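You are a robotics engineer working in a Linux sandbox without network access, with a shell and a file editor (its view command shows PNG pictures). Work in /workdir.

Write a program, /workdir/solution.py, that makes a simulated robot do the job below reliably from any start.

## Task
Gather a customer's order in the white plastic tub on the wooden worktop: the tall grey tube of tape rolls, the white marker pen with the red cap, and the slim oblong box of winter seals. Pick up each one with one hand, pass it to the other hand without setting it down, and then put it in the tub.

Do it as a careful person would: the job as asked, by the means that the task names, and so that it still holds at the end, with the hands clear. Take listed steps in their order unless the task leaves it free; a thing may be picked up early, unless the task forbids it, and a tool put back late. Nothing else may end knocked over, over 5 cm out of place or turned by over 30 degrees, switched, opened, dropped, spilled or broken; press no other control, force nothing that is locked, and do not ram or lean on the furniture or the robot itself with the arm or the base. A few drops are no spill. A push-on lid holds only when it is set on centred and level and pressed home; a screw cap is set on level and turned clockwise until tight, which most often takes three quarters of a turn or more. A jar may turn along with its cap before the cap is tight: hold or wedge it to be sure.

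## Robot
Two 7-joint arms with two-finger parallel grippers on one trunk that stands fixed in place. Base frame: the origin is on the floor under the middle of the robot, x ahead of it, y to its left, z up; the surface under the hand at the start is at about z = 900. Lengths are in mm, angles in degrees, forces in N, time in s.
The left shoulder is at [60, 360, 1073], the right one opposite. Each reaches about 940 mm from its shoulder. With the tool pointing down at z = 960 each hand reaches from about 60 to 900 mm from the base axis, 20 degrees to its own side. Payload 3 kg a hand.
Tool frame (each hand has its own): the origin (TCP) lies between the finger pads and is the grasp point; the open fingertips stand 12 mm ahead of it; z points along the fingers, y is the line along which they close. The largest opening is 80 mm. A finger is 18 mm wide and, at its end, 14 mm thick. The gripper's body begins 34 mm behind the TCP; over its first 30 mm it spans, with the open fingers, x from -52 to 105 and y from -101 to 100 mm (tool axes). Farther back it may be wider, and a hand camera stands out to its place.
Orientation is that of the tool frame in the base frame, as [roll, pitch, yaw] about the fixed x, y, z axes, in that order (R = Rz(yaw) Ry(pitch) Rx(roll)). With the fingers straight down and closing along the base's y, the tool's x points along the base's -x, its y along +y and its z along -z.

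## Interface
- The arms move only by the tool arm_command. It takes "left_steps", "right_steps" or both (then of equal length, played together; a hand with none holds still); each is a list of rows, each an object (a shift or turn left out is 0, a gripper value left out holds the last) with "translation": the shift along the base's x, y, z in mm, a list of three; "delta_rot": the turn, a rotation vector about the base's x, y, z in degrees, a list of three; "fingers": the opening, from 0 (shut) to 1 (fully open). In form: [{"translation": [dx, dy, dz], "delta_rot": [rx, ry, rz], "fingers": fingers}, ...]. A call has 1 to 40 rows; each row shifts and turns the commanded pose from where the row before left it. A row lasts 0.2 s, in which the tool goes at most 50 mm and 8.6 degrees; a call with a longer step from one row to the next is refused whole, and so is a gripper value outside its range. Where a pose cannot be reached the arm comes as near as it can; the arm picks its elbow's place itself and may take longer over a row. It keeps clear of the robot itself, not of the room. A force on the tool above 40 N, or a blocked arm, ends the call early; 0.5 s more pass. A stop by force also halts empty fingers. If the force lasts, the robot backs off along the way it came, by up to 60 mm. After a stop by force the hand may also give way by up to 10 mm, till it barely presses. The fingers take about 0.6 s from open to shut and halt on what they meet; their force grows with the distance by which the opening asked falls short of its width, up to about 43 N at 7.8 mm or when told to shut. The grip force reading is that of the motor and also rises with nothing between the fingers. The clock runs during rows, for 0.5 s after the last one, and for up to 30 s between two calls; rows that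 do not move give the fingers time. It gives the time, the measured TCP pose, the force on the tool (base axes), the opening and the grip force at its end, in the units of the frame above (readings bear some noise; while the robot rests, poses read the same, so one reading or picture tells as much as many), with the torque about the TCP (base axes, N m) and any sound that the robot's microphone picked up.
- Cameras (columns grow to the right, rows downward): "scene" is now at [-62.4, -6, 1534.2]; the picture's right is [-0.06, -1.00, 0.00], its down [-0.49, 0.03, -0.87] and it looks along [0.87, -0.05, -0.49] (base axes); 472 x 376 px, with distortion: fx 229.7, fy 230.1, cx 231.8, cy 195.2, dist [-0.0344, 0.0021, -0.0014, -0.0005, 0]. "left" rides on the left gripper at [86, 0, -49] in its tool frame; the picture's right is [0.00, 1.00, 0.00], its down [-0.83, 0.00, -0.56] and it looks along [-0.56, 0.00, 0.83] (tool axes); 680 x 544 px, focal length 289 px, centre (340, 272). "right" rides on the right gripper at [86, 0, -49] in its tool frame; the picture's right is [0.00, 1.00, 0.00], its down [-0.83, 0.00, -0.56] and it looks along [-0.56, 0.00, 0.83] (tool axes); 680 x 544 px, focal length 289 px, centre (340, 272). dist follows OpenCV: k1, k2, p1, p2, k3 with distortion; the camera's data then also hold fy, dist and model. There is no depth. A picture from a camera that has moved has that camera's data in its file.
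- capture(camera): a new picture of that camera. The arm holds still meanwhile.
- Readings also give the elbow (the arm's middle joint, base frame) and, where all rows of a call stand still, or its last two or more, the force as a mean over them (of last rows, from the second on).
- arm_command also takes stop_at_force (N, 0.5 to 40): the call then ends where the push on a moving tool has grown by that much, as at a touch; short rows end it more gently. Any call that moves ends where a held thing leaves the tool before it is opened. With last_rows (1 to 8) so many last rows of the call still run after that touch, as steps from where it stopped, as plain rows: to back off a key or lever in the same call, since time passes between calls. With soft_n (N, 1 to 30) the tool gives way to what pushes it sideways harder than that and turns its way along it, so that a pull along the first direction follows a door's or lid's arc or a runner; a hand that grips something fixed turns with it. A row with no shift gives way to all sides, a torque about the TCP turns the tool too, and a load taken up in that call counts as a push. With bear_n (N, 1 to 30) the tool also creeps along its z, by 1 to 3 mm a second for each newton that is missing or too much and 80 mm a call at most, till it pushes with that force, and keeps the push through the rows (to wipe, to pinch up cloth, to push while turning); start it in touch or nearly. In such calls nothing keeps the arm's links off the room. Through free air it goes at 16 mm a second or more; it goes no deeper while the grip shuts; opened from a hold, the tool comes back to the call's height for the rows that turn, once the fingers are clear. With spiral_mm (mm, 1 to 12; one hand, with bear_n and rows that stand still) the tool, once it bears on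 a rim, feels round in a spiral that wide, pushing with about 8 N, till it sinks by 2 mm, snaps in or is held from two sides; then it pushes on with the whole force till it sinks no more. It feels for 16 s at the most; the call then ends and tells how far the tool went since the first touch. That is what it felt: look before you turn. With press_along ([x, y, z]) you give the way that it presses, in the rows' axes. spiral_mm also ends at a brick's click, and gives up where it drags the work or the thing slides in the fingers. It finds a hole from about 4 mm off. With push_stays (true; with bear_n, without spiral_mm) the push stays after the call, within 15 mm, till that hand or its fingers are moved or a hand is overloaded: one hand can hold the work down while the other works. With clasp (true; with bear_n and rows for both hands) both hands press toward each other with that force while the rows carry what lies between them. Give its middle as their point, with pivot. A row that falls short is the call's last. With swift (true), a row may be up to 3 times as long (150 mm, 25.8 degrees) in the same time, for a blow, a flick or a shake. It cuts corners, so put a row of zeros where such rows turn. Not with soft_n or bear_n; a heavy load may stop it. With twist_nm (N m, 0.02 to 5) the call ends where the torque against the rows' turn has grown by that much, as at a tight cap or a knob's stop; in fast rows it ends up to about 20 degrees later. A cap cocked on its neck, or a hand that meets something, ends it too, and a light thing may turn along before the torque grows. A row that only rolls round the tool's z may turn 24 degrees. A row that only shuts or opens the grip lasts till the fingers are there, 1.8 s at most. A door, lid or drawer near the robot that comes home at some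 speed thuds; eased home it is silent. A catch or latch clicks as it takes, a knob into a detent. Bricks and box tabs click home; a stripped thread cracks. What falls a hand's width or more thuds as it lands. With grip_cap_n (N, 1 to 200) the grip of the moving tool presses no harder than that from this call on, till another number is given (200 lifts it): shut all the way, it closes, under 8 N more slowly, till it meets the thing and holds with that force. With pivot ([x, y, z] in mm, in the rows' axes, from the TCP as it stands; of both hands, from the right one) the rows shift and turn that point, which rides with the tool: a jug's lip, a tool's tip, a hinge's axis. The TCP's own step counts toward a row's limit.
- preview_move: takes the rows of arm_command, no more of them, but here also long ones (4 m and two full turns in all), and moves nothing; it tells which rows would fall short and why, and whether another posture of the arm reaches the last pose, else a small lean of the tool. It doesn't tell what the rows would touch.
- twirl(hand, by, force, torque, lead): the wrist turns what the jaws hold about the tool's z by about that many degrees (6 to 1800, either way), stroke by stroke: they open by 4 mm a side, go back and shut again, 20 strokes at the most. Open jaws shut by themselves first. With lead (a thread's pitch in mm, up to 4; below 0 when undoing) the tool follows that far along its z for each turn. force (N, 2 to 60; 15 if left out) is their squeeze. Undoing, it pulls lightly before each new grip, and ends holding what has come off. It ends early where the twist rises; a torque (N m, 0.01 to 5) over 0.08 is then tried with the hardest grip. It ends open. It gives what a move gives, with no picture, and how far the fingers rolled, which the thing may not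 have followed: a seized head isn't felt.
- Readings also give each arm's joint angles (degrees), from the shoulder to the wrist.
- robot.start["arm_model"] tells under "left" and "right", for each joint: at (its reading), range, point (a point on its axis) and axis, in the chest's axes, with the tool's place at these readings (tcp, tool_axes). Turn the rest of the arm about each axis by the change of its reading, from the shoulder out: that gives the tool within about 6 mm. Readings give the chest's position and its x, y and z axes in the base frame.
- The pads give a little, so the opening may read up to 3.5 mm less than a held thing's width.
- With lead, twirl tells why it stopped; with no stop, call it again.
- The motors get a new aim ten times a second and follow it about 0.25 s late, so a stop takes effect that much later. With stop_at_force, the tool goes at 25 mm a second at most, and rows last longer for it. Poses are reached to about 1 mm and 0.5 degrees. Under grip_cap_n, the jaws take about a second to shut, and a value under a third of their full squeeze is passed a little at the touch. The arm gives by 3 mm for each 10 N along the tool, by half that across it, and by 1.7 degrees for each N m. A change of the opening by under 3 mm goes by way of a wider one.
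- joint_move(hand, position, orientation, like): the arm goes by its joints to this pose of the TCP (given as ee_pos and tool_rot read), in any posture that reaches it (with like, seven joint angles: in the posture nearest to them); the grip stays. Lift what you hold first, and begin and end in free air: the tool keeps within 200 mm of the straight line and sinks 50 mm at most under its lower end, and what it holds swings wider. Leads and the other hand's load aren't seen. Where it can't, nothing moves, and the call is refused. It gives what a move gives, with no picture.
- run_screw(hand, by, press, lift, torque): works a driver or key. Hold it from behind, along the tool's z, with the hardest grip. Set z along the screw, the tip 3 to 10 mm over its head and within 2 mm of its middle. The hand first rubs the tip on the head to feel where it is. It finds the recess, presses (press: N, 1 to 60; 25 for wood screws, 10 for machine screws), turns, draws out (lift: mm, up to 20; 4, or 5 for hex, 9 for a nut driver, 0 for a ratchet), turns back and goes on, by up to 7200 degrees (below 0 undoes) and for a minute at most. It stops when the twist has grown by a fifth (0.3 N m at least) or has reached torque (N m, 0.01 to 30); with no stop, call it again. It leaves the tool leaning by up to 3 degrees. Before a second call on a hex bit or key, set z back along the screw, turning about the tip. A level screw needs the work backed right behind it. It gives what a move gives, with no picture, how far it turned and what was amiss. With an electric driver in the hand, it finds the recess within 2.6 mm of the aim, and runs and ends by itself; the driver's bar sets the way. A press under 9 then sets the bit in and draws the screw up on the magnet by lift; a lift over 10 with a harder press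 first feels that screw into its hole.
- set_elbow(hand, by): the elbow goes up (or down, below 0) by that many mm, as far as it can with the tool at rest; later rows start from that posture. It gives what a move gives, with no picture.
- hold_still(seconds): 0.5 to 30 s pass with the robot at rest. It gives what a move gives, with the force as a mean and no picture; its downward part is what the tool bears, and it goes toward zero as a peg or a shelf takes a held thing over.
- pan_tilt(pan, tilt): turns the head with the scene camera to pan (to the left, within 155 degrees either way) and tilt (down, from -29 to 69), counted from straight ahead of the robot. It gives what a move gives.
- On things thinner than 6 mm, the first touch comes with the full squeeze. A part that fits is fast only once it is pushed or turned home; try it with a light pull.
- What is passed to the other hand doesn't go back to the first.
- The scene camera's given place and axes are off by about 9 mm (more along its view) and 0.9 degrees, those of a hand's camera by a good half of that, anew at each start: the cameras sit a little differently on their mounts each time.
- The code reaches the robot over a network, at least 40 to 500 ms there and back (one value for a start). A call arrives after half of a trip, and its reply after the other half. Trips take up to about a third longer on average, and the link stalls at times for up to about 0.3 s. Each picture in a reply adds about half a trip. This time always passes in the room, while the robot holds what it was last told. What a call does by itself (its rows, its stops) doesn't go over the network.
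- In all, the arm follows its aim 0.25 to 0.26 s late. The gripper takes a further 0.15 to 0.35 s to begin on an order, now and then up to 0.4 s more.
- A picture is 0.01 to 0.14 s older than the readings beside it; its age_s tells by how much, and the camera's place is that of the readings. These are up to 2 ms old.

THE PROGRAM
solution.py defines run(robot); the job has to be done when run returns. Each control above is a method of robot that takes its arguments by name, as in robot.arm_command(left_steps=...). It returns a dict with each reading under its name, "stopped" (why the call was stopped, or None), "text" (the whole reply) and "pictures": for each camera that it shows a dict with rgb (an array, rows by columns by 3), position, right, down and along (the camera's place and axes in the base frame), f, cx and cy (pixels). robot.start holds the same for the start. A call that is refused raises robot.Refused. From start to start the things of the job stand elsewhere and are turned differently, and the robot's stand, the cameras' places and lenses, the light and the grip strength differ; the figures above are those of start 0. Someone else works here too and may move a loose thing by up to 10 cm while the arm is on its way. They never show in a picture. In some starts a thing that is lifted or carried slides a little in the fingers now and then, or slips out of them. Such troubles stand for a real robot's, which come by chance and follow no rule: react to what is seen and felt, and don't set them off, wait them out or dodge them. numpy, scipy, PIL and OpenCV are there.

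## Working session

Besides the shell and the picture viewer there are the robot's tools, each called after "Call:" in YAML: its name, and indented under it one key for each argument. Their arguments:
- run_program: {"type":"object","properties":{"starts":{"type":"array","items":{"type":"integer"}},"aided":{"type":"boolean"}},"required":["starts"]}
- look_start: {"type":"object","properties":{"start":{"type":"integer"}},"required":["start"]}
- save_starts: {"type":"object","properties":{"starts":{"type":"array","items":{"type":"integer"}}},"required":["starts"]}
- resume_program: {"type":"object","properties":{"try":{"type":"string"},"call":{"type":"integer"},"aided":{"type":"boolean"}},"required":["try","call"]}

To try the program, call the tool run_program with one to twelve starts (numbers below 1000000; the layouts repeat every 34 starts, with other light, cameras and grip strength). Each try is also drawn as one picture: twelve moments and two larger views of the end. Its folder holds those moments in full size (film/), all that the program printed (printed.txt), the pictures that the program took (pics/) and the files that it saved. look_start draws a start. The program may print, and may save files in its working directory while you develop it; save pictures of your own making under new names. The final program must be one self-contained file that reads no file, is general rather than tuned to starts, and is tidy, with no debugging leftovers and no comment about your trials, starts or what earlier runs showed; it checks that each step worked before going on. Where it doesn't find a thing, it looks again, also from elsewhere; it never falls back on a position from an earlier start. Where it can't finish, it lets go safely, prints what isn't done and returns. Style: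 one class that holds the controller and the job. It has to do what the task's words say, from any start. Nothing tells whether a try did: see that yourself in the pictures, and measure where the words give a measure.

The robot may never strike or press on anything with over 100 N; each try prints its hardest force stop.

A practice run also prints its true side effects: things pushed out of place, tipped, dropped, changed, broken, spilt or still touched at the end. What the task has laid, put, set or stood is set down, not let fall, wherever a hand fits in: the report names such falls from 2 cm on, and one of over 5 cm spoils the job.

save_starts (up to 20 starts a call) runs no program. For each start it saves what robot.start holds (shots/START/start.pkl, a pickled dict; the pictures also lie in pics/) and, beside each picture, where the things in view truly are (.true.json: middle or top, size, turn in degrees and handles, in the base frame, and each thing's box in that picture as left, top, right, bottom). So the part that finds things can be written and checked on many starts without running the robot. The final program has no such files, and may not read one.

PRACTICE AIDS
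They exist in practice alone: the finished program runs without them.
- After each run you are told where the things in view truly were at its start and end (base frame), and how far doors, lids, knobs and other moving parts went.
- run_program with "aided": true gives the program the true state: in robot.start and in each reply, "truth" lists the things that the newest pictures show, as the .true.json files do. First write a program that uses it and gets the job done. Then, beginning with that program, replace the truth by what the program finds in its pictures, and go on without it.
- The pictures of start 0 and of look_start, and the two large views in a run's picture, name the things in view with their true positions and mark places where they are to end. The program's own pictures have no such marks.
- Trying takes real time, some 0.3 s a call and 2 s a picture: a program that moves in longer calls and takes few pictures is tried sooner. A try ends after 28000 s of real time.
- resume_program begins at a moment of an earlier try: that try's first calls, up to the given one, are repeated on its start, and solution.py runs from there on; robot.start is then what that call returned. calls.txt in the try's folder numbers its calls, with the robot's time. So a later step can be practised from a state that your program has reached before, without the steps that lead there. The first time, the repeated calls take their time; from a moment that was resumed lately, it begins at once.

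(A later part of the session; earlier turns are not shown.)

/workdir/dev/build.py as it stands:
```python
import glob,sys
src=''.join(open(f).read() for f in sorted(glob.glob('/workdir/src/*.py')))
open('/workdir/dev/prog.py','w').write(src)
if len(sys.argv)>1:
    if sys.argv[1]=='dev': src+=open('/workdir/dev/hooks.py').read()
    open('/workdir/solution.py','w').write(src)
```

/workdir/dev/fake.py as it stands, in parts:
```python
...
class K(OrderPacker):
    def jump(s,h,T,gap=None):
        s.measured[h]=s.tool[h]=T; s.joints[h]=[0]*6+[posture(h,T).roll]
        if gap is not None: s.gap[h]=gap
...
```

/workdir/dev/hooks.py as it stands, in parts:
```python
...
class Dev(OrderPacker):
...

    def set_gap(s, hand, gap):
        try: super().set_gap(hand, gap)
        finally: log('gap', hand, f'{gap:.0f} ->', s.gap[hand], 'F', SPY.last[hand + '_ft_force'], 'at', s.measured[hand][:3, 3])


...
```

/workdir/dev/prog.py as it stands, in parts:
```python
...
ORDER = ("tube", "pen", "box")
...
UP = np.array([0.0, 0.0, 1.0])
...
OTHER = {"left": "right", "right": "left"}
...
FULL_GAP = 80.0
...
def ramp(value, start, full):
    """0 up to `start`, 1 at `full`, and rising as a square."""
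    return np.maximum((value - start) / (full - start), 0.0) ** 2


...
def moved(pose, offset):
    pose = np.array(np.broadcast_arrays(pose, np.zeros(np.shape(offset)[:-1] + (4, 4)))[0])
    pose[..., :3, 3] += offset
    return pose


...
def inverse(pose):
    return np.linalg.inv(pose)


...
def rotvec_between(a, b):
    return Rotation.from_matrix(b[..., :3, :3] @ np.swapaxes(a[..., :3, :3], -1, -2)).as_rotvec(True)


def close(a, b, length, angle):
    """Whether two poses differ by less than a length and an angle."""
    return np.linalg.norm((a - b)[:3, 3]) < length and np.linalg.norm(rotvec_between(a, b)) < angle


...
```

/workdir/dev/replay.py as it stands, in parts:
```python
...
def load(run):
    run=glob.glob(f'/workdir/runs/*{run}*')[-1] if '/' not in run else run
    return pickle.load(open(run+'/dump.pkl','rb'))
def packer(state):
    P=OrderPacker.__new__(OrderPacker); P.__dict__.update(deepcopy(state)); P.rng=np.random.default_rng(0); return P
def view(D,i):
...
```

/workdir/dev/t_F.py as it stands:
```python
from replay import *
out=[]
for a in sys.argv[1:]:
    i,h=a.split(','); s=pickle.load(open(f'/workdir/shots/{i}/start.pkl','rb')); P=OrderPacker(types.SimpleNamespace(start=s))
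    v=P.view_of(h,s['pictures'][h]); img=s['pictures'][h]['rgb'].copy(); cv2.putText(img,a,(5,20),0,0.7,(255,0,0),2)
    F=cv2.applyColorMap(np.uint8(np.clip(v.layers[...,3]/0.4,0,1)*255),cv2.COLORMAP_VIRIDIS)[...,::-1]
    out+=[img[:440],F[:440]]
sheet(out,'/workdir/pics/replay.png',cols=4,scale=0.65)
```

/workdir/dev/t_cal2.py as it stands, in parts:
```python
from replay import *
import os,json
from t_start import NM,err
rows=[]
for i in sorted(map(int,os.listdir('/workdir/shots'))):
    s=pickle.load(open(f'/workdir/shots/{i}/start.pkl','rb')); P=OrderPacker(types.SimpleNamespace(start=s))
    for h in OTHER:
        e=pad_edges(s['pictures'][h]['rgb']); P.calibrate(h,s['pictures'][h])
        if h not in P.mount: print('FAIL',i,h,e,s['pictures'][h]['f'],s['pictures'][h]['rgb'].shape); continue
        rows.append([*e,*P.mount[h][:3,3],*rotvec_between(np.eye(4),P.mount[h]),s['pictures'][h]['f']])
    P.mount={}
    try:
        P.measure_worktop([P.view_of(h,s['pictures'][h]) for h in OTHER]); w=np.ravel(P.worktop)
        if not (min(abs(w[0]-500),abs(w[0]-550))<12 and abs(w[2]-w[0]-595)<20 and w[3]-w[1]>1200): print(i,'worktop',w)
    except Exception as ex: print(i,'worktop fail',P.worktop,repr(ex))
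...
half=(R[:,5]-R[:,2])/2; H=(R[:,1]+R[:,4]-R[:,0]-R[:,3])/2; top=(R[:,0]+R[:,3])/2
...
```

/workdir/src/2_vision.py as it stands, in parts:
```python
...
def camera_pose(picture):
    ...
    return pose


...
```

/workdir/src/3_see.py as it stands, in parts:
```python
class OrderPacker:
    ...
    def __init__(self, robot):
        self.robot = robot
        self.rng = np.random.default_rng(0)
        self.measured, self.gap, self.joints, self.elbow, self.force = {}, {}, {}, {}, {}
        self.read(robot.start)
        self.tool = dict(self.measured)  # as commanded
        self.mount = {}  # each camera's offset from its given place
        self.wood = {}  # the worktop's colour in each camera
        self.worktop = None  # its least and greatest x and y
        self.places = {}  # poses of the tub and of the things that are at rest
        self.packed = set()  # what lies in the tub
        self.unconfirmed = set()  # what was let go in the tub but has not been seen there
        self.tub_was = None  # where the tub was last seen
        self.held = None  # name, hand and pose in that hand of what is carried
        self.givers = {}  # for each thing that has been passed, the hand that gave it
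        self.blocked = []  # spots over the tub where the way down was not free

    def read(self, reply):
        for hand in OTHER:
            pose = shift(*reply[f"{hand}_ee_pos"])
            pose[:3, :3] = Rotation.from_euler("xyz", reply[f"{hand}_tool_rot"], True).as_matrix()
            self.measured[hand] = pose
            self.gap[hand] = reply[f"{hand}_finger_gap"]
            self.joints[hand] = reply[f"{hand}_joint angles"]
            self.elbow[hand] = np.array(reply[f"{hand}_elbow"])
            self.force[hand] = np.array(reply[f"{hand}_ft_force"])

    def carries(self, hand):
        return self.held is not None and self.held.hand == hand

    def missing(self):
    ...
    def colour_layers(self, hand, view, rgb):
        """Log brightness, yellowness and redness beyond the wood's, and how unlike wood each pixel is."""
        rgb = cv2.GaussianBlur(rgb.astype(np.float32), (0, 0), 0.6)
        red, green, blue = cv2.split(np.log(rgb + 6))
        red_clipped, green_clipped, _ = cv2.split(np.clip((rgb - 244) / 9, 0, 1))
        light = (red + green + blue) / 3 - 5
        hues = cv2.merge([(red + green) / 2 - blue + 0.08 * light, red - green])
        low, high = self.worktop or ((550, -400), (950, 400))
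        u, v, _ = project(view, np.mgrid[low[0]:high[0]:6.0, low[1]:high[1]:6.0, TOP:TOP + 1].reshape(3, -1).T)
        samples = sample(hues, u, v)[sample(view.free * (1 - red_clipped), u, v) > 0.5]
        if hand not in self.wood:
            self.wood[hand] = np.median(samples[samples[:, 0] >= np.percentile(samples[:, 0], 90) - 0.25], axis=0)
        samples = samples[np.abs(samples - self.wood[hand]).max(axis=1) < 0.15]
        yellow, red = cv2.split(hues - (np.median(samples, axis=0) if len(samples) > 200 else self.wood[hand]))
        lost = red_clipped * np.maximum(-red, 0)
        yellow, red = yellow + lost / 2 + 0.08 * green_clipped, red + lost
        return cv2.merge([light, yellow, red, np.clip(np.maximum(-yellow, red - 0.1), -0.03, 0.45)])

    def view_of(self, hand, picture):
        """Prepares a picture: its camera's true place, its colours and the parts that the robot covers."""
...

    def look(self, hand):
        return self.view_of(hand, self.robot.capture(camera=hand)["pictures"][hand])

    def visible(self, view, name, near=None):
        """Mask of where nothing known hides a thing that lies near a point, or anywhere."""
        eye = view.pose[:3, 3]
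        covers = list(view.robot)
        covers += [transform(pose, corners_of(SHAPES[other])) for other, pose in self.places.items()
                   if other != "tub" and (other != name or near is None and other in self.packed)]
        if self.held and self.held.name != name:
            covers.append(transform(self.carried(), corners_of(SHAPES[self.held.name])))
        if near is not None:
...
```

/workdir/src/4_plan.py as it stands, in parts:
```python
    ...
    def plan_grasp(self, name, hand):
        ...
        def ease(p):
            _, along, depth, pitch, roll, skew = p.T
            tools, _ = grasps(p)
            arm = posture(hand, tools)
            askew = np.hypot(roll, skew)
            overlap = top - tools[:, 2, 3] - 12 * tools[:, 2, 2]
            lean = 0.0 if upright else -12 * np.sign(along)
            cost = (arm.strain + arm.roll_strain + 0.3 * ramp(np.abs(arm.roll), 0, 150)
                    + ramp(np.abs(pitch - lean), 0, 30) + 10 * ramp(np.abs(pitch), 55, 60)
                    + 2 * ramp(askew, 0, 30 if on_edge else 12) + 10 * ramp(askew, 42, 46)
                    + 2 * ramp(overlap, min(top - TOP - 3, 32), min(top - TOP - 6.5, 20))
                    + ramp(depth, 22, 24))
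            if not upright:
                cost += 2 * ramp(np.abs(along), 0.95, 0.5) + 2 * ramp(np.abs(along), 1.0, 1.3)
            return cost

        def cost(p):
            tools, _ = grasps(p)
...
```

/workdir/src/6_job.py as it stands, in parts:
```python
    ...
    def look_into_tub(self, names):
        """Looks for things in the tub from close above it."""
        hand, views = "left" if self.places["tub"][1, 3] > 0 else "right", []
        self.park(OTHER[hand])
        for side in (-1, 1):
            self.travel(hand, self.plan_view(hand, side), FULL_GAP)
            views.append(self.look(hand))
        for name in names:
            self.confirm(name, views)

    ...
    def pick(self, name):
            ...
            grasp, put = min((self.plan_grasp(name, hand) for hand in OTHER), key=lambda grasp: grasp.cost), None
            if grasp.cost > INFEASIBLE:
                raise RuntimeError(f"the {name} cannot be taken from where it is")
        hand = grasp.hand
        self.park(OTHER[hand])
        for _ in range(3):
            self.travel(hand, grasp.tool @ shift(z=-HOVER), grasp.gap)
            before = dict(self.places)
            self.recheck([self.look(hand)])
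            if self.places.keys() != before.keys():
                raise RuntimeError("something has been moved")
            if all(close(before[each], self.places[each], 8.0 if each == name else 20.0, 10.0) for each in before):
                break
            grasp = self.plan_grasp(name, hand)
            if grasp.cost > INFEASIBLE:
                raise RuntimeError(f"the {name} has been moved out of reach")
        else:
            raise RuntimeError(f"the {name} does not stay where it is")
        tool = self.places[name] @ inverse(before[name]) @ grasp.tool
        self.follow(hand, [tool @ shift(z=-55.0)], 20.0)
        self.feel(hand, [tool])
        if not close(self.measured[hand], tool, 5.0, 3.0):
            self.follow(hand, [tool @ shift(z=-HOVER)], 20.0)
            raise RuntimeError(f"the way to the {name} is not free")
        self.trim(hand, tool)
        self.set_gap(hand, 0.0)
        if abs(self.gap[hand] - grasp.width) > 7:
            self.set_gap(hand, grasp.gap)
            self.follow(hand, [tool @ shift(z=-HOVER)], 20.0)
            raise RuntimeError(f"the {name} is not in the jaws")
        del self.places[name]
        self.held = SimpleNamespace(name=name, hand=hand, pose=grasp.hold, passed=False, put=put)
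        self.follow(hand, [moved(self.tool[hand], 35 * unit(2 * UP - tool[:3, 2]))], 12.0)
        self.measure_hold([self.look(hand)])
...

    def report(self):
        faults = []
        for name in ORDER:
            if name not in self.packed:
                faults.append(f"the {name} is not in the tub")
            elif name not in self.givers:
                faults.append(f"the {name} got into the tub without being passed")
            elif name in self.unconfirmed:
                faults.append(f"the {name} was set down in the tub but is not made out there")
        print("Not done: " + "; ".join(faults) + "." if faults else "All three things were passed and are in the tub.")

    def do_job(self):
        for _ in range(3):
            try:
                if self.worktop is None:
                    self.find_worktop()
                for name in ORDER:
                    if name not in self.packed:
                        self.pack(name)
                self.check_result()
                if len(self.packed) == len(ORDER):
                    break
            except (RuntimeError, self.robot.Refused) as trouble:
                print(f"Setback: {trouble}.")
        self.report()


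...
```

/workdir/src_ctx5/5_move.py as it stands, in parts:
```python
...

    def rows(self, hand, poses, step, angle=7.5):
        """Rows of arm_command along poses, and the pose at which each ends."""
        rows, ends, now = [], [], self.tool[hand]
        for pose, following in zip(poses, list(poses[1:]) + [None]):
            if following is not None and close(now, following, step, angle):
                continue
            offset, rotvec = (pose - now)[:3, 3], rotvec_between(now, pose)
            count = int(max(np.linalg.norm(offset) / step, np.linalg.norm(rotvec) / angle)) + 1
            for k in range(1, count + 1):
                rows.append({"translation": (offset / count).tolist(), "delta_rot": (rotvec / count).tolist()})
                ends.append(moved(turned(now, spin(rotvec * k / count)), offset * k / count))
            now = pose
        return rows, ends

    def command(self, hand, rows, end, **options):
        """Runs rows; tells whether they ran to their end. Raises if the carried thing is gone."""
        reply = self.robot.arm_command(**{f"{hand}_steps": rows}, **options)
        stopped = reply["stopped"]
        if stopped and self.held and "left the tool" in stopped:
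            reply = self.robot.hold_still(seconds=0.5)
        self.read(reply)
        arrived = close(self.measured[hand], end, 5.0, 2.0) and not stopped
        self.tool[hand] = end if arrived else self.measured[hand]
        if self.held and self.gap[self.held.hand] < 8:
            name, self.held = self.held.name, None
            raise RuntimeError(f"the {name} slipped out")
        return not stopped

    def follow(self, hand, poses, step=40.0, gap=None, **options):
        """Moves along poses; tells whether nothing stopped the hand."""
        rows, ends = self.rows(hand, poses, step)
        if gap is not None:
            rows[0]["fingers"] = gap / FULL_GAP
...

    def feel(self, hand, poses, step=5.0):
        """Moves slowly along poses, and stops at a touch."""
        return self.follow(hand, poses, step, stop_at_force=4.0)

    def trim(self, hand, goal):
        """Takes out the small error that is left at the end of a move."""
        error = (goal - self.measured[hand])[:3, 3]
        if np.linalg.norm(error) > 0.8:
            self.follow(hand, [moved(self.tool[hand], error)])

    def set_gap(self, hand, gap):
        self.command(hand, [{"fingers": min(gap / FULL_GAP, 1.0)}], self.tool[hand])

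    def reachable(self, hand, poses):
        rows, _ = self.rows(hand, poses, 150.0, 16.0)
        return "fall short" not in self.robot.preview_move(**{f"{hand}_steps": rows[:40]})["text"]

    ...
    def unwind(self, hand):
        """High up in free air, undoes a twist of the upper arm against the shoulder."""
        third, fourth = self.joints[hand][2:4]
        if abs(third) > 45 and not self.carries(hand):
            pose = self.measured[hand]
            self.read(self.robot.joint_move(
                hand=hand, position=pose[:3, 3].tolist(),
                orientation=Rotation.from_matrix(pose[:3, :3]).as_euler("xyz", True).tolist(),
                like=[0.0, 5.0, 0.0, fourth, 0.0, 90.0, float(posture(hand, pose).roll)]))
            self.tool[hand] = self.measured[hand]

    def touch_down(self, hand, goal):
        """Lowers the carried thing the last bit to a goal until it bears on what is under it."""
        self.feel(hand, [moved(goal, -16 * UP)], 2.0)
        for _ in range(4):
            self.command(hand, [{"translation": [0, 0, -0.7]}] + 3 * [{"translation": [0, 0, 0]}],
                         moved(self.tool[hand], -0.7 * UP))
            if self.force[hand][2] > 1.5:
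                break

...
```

View /workdir/pics/replay.png

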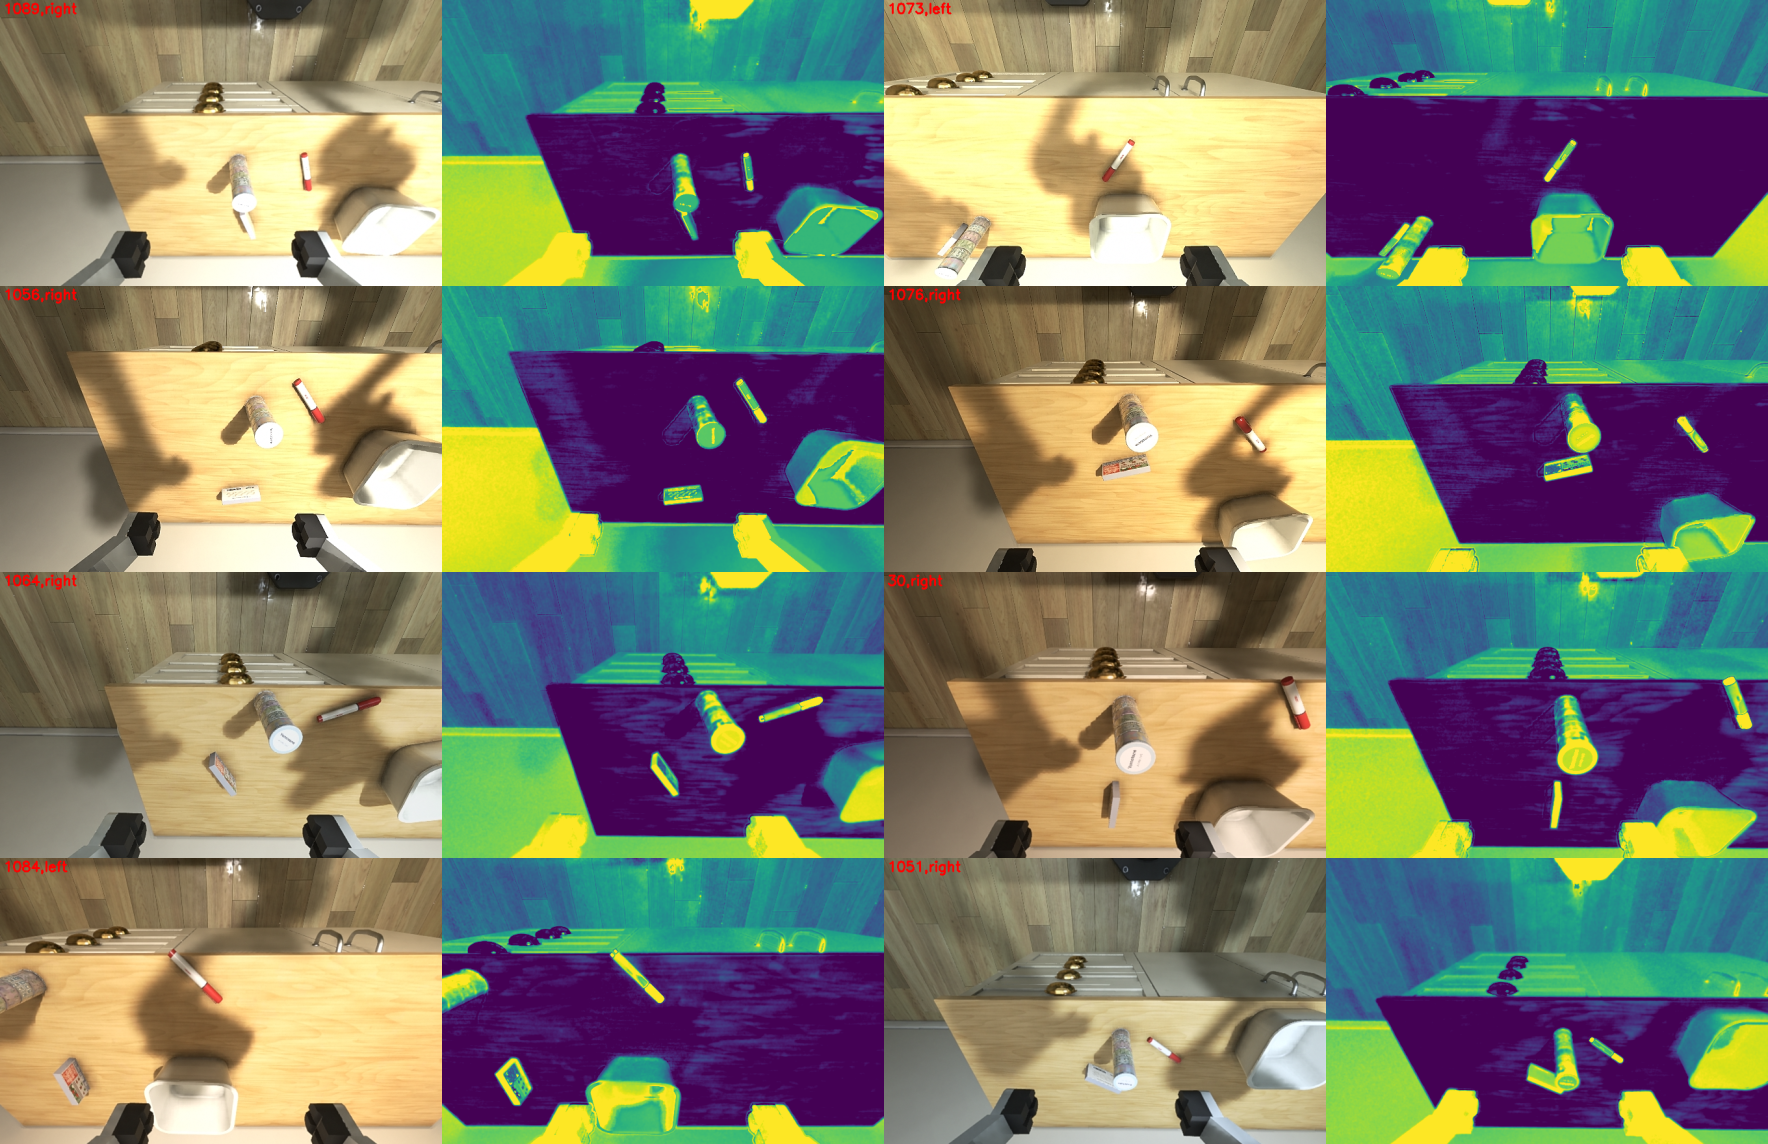

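```bash
cd /workdir; export OPENBLAS_NUM_THREADS=1; python3 - <<'E'
def sub(p,a,b,n=1):
    s=open(p).read(); assert s.count(a)==1,(p,a,s.count(a))
    open(p,'w').write(s.replace(a,b))
p='src/3_see.py'
sub(p,'''        lost = red_clipped * np.maximum(-red, 0)
        yellow, red = yellow + lost / 2 + 0.08 * green_clipped, red + lost
''','''        not_white = np.clip((215 - rgb[..., 2]) / 25, 0, 1)
        lost = not_white * red_clipped * np.maximum(-red, 0)  # overexposed wood turns pale
        yellow, red = yellow + lost / 2 + 0.06 * not_white * green_clipped, red + lost
''')
p='src/4_plan.py'
sub(p,'''            if not upright:
                cost += 2 * ramp(np.abs(along), 0.95, 0.5) + 2 * ramp(np.abs(along), 1.0, 1.3)
''','''            if not upright:
                cost += 2 * ramp(np.abs(along), 0.95, 0.5) + 2 * ramp(np.abs(along), 1.0, 1.3)
            if name == "box" and not on_edge:
                cost += 10 * (along < 0)  # the camera would stand in the other hand's way
''')
E
python3 dev/build.py; cd dev; python3 t_F.py 1089,right 1073,left 1056,right 1084,left; python3 t_cal2.py | head -5; python3 - <<'E'
from replay import *
D=load('017_start54')
for j in D['joints']:
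    if j[0]=='right' and abs(j[1][0]-627)<25 and abs(j[1][1]+72)<25 and j[1][2]<1020: print(j)
E
```

```text
268
[369.88 447.23 225.1  370.06 447.36 455.02  -0.17   0.07   0.63   0.01  -0.01  -0.02 288.8 ]
[11.82 16.18 11.25 11.87 16.19 12.25  3.15  3.03  5.98  0.09  0.13  0.23  0.  ]
[337.75 403.24 188.82 339.11 405.07 420.95 -11.12  -7.82 -14.63  -0.17  -0.43  -0.75 288.8 ]
[405.27 501.77 254.66 404.89 501.55 492.34  10.27   8.45  18.59   0.36   0.3    0.66 288.8 ]
('right', [637.5, -92.0, 1008.6], [179.2, -12.1, 126.9], [13.2, 20.1, 9.8, 101.1, 9.8, 61.8, 70.9], [237.3, -304.0, 1341.6])
('right', [636.6, -89.6, 994.8], [179.2, -12.2, 126.8], [13.4, 21.0, 9.9, 101.9, 9.8, 60.0, 70.9], [236.2, -303.8, 1338.9])
('right', [630.2, -81.0, 940.5], [179.2, -12.2, 126.8], [14.4, 24.5, 10.0, 105.1, 9.9, 53.2, 70.7], [256.5, -296.6, 1329.0])
('right', [637.9, -87.7, 1007.2], [179.3, -12.1, 126.8], [13.7, 20.5, 9.7, 100.7, 9.8, 61.7, 71.3], [235.3, -301.0, 1341.7])
('right', [636.6, -86.9, 1008.1], [179.6, -13.0, 125.9], [13.7, 20.5, 9.6, 100.5, 10.7, 62.3, 71.6], [239.7, -304.3, 1343.2])
('right', [635.5, -83.4, 994.2], [179.5, -13.0, 126.5], [13.9, 21.5, 9.7, 101.2, 10.6, 60.6, 71.1], [244.3, -300.4, 1337.9])
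('right', [628.0, -73.8, 938.9], [179.5, -13.0, 126.5], [15.0, 25.0, 9.9, 104.6, 10.8, 53.6, 71.0], [258.2, -291.6, 1326.5])
('right', [629.3, -75.0, 940.2], [179.5, -13.0, 126.5], [14.9, 25.0, 9.8, 104.4, 10.7, 53.8, 70.9], [258.2, -291.6, 1326.5])
('right', [629.3, -74.9, 940.0], [179.5, -13.0, 126.5], [14.9, 25.0, 9.8, 104.4, 10.8, 53.8, 70.8], [258.2, -291.6, 1326.5])
('right', [630.9, -77.3, 975.7], [179.5, -12.9, 126.5], [14.6, 22.4, 9.7, 102.8, 10.7, 58.0, 71.4], [247.3, -295.5, 1333.5])
```

View /workdir/pics/replay.png

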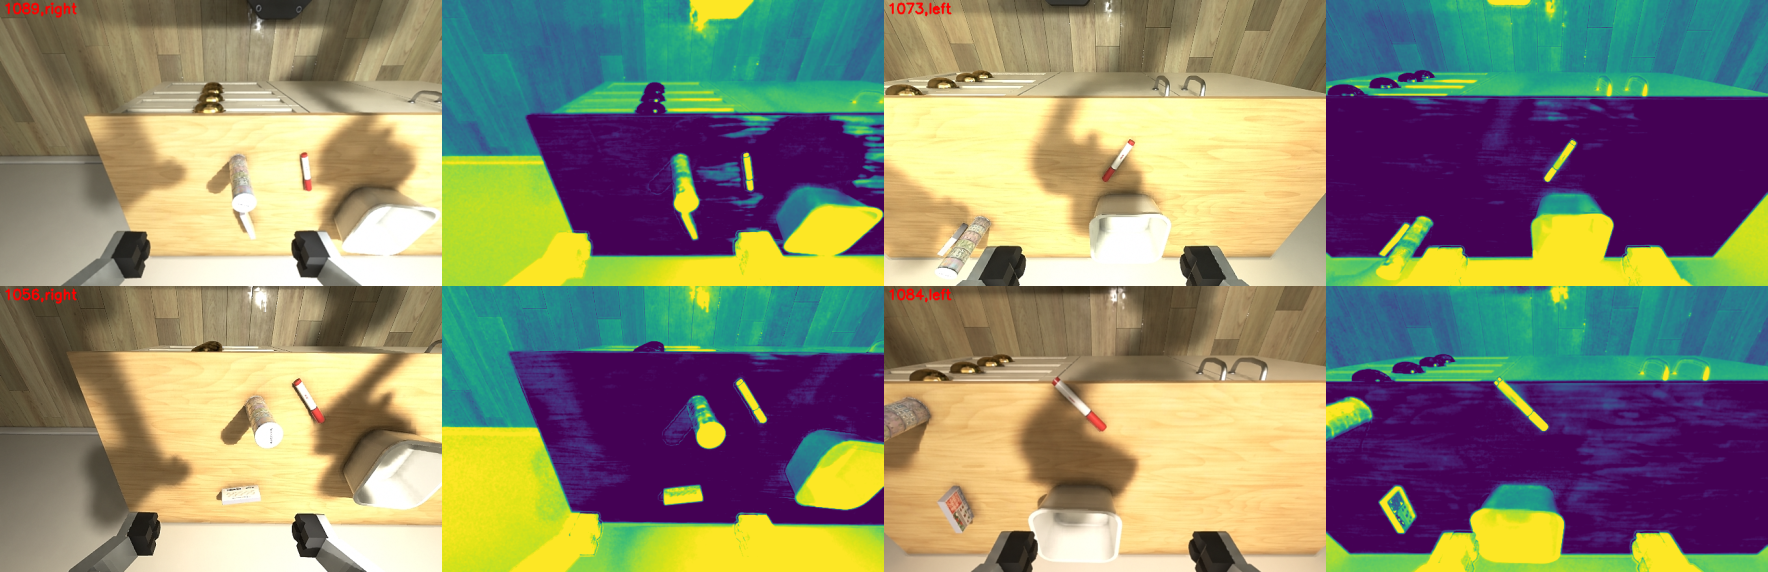

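```bash
cd /workdir; export OPENBLAS_NUM_THREADS=1; sed -i 's/np.clip((215 - rgb\[..., 2\]) \/ 25, 0, 1)/np.clip((245 - rgb[..., 2]) \/ 30, 0, 1)/' src/3_see.py; python3 dev/build.py; cd dev; python3 - <<'E'
from replay import *
E=[]
for r in sorted(glob.glob('/workdir/runs/017*')):
    D=load(r); e=[]
    ref={h:inverse(D['shots'][k]['state']['measured'][h])@camera_pose(D['shots'][k]['picture']) for k,h in enumerate(OTHER)}
    for s in D['shots'][2:]:
        h=s['hand']; now=camera_pose(s['picture'])@inverse(ref[h]); m=s['state']['measured'][h]; t=s['state']['tool'][h]
        e.append([np.linalg.norm((now-m)[:3,3]),np.linalg.norm(rotvec_between(now,m)),np.linalg.norm((now-t)[:3,3]),np.linalg.norm(rotvec_between(now,t))])
    e=np.array(e); np.set_printoptions(precision=2); print(r[-8:],'lag mm/deg, tracked offset mm/deg: median',np.median(e,0),'max',e.max(0))
E
ls ../runs/017_start54/pics | head -4; cat ../runs/017_start54/pics/$(ls ../runs/017_start54/pics | grep json | sed -n 5p) | head -30
```

```text
_start52 lag mm/deg, tracked offset mm/deg: median [0.56 0.07 2.28 0.27] max [1.69 0.27 4.5  0.51]
_start53 lag mm/deg, tracked offset mm/deg: median [0.83 0.1  1.52 0.23] max [1.93 0.22 3.83 0.54]
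_start54 lag mm/deg, tracked offset mm/deg: median [0.76 0.09 2.13 0.22] max [2.04 0.27 4.72 0.51]
_start56 lag mm/deg, tracked offset mm/deg: median [0.87 0.14 2.74 0.26] max [1.95 0.47 4.71 0.88]
_start57 lag mm/deg, tracked offset mm/deg: median [0.76 0.12 1.44 0.3 ] max [1.64 0.22 3.37 0.45]
_start58 lag mm/deg, tracked offset mm/deg: median [1.   0.08 2.39 0.24] max [1.84 0.19 4.97 0.51]
_start60 lag mm/deg, tracked offset mm/deg: median [0.6  0.07 2.33 0.28] max [1.6  0.25 4.74 0.86]
_start61 lag mm/deg, tracked offset mm/deg: median [0.78 0.16 2.38 0.25] max [1.56 0.43 4.39 0.51]
_start64 lag mm/deg, tracked offset mm/deg: median [0.83 0.08 2.68 0.28] max [1.44 0.29 4.77 0.56]
_start65 lag mm/deg, tracked offset mm/deg: median [0.92 0.06 2.13 0.23] max [1.55 0.31 4.84 0.57]
_start66 lag mm/deg, tracked offset mm/deg: median [0.69 0.08 1.62 0.26] max [1.5  0.17 2.81 0.48]
_start67 lag mm/deg, tracked offset mm/deg: median [0.73 0.16 1.53 0.3 ] max [1.94 0.3  4.15 0.5 ]
000_left.json
000_left.png
000_right.json
000_right.png
{"position": [482.3, -191.1, 1388.3], "right": [0.0016, 1.0, 0.0008], "down": [0.8267, -0.0017, 0.5627], "along": [0.5627, -0.0002, -0.8267], "f": 288.8, "cx": 340.0, "cy": 272.0, "age_s": 0.119}
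```

```bash
cd /workdir; export OPENBLAS_NUM_THREADS=1; python3 - <<'E'
import glob
def sub(p,a,b,n=1):
    s=open(p).read(); assert s.count(a)==1,(p,a,s.count(a))
    open(p,'w').write(s.replace(a,b))
S,M='src/3_see.py','src/5_move.py'
sub(S,"        self.tool = dict(self.measured)  # as commanded\n","")
sub(S,'''        return self.view_of(hand, self.robot.capture(camera=hand)["pictures"][hand])
''','''        reply = self.robot.capture(camera=hand)
        self.read(reply)
        return self.view_of(hand, reply["pictures"][hand])
''')
s=open(M).read()
sub(M,s[s.index("    def rows(self"):s.index("    def feel(self")],'''    def rows(self, hand, poses, step, angle=7.5):
        """Rows of arm_command that take a hand along poses."""
        rows, now = [], self.tool[hand]
        for pose, following in zip(poses, list(poses[1:]) + [None]):
            if following is not None and close(now, following, step, angle):
                continue
            offset, rotvec = (pose - now)[:3, 3], rotvec_between(now, pose)
            count = int(max(np.linalg.norm(offset) / step, np.linalg.norm(rotvec) / angle)) + 1
            rows += count * [{"translation": (offset / count).tolist(), "delta_rot": (rotvec / count).tolist()}]
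            now = pose
        return rows

    def command(self, hand, rows, **options):
        """Runs rows; tells whether they ran to their end. Raises if the carried thing is gone."""
        reply = self.robot.arm_command(**{f"{hand}_steps": rows}, **options)
        stopped = reply["stopped"]
        if stopped and self.held and "left the tool" in stopped:
            reply = self.robot.hold_still(seconds=0.5)
        self.read(reply)
        if self.held and self.gap[self.held.hand] < 8:
            name, self.held = self.held.name, None
            raise RuntimeError(f"the {name} slipped out")
        return not stopped

    def follow(self, hand, poses, step=40.0, gap=None, **options):
        """Moves along poses; tells whether nothing stopped the hand."""
        rows = self.rows(hand, poses, step)
        if gap is not None:
            rows[0] = {**rows[0], "fingers": gap / FULL_GAP}
        return all(self.command(hand, rows[k:k + 40], **options) for k in range(0, len(rows), 40))

''')
s=open(M).read()
sub(M,s[s.index("    def trim(self"):s.index("    def set_gap")],"")
sub(M,'''1.0)}], self.tool[hand])''','''1.0)}])''')
sub(M,"rows, _ = self.rows(hand, poses, 150.0, 16.0)","rows = self.rows(hand, poses, 150.0, 16.0)")
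sub(M,"            self.tool[hand] = self.measured[hand]\n","")
sub(M,''' + 3 * [{"translation": [0, 0, 0]}],
                         moved(self.tool[hand], -0.7 * UP))''',''' + 3 * [{"translation": [0, 0, 0]}])''')
sub('src/6_job.py','''        self.trim(hand, tool)
''','''        if not close(self.tool[hand], tool, 0.8, 1.0):
            self.follow(hand, [tool])
''')
for p in glob.glob('src/*.py'):
    s=open(p).read(); open(p,'w').write(s.replace('self.measured','self.tool'))
s=open('dev/hooks.py').read(); open('dev/hooks.py','w').write(s.replace('s.measured','s.tool'))
s=open('dev/fake.py').read(); open('dev/fake.py','w').write(s.replace('s.measured[h]=s.tool[h]','s.tool[h]'))
s=open('dev/replay.py').read(); open('dev/replay.py','w').write(s.replace("P.rng=np.random.default_rng(0); return P","P.rng=np.random.default_rng(0); P.tool=P.__dict__.get('measured',P.tool); return P"))
J='src/6_job.py'; s=open(J).read()
sub(J,s[s.index("    def report(self"):s.index("    def do_job")],'''    def report(self):
        for name in ORDER:
            if name not in self.packed:
                print(f"Not done: the {name} is not in the tub.")
            elif name not in self.givers:
                print(f"Not done: the {name} got into the tub without being passed.")
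            elif name in self.unconfirmed:
                print(f"Not confirmed: the {name} was passed and set down in the tub, but is not made out there.")
            else:
                print(f"Done: the {name} was passed and is in the tub.")

''')
E
grep -n "self.tool\[.*\] = \|measured" src/*.py; python3 dev/build.py dev
```

```text
src/3_see.py:24:            self.tool[hand] = pose
```

Call:
run_program:
  starts: [61]
  aided: true

```text
start 61: the program ran to its end; ended at 5 s after 5 calls; force stops 0; side effects: none; picture: runs/023_start61/film.png
truly, at the start (base frame, mm): tape tube middle [540.0, -332.0, 989.0], turned 105.0 degrees; white tub middle [793.0, 35.0, 955.0], turned -103.0 degrees; marker pen middle [566.0, -199.0, 909.0], turned 48.0 degrees; half-size winter seal box middle [959.0, -318.0, 930.0], turned 114.0 degrees
truly, at the end (base frame, mm): tape tube middle [540.0, -332.0, 989.0], turned 105.0 degrees; white tub middle [793.0, 35.0, 955.0], turned -103.0 degrees; marker pen middle [566.0, -199.0, 909.0], turned 48.0 degrees; half-size winter seal box middle [959.0, -318.0, 930.0], turned 114.0 degrees
Traceback (most recent call last):
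  File "solution.py", line 1650, in run
    P.do_job()
    ~~~~~~~~^^
  File "solution.py", line 1498, in do_job
    self.pack(name)
    ~~~~~~~~~^^^^^^
  File "solution.py", line 1457, in pack
    self.survey(attempt // 2)
    ~~~~~~~~~~~^^^^^^^^^^^^^^
  File "solution.py", line 1637, in f
    try: return getattr(OrderPacker, k)(s, *a, **kw)
                ~~~~~~~~~~~~~~~~~~~~~~~^^^^^^^^^^^^^
  File "solution.py", line 1292, in survey
    views = [self.look(hand) for hand in OTHER]
             ~~~~~~~~~^^^^^^
  File "solution.py", line 552, in look
    self.read(reply)
    ~~~~~~~~~^^^^^^^
  File "solution.py", line 477, in read
    pose = shift(*reply[f"{hand}_ee_pos"])
                  ~~~~~^^^^^^^^^^^^^^^^^^
KeyError: 'left_ee_pos'

time 4.9 pics 1 calls 5 cpu 2
```

```bash
cd /workdir; export OPENBLAS_NUM_THREADS=1; python3 - <<'E'
import glob,re
def sub(p,a,b,n=1):
    s=open(p).read(); assert s.count(a)==1,(p,a,s.count(a))
    open(p,'w').write(s.replace(a,b))
S,M,J='src/3_see.py','src/5_move.py','src/6_job.py'
s=open(S).read()
sub(S,s[s.index("    def look(self"):s.index("    def visible")],'''    def look(self, *hands):
        self.read(self.robot.hold_still(seconds=0.5))
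        return [self.view_of(hand, self.robot.capture(camera=hand)["pictures"][hand]) for hand in hands]

''')
sub(S,"        self.read(robot.start)\n","")
sub(S,'''way down was not free

    def read(self, reply):
''','''way down was not free
        self.read(robot.start)

    def read(self, reply):
        """Takes in the readings of a reply. Raises if the carried thing is gone."""
''')
sub(S,'''_ft_force"])
''','''_ft_force"])
        if self.held and self.gap[self.held.hand] < 8:
            name, self.held = self.held.name, None
            raise RuntimeError(f"the {name} slipped out")
''')
sub(M,'''        if self.held and self.gap[self.held.hand] < 8:
            name, self.held = self.held.name, None
            raise RuntimeError(f"the {name} slipped out")
''','')
sub(M," Raises if the carried thing is gone.","")
s=open(J).read()
s=re.sub(r"\[self\.look\((\w+)\) for \1 in OTHER\]","self.look(*OTHER)",s)
s=s.replace("[self.look(hand)]","self.look(hand)").replace("views.append(self.look(hand))","views += self.look(hand)")
open(J,'w').write(s)
E
grep -n "self.look(" src/*.py; python3 dev/build.py dev
```

```text
src/6_job.py:11:                self.measure_worktop(self.look(*OTHER))
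src/6_job.py:22:            views = self.look(*OTHER)
src/6_job.py:41:            views += self.look(hand)
src/6_job.py:65:            self.recheck(self.look(hand))
src/6_job.py:91:        self.measure_hold(self.look(hand))
src/6_job.py:108:                if not self.measure_hold(self.look(*OTHER)):
src/6_job.py:149:            views = self.look(*OTHER)
src/6_job.py:166:        self.confirm(name, self.look(*OTHER))
```

Call:
run_program:
  starts: [61]
  aided: true

```text
start 61: the program ran to its end; ended at 336 s after 158 calls; force stops 0; side effects: none; picture: runs/024_start61/film.png
truly, at the start (base frame, mm): tape tube middle [540.0, -332.0, 989.0], turned 105.0 degrees; white tub middle [793.0, 35.0, 955.0], turned -103.0 degrees; marker pen middle [566.0, -199.0, 909.0], turned 48.0 degrees; half-size winter seal box middle [959.0, -318.0, 930.0], turned 114.0 degrees
truly, at the end (base frame, mm): tape tube middle [827.0, -18.0, 993.0], turned -170.0 degrees; white tub middle [793.0, 35.0, 955.0], turned -103.0 degrees; marker pen middle [750.0, 121.0, 970.0], turned -69.0 degrees; half-size winter seal box middle [758.0, 55.0, 966.0], turned 130.0 degrees
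truly, parts that move: top drawer slides from 0 (shut) to 475 (open) mm: 0 at the start, 0 to 0 on the way, 0 at the end; second drawer slides from 0 (shut) to 475 (open) mm: 0 at the start, 0 to 0 on the way, 0 at the end
Done: the tube was passed and is in the tub.
Done: the pen was passed and is in the tub.
Done: the box was passed and is in the tub.
time 335.4 pics 34 calls 158 cpu 93
```

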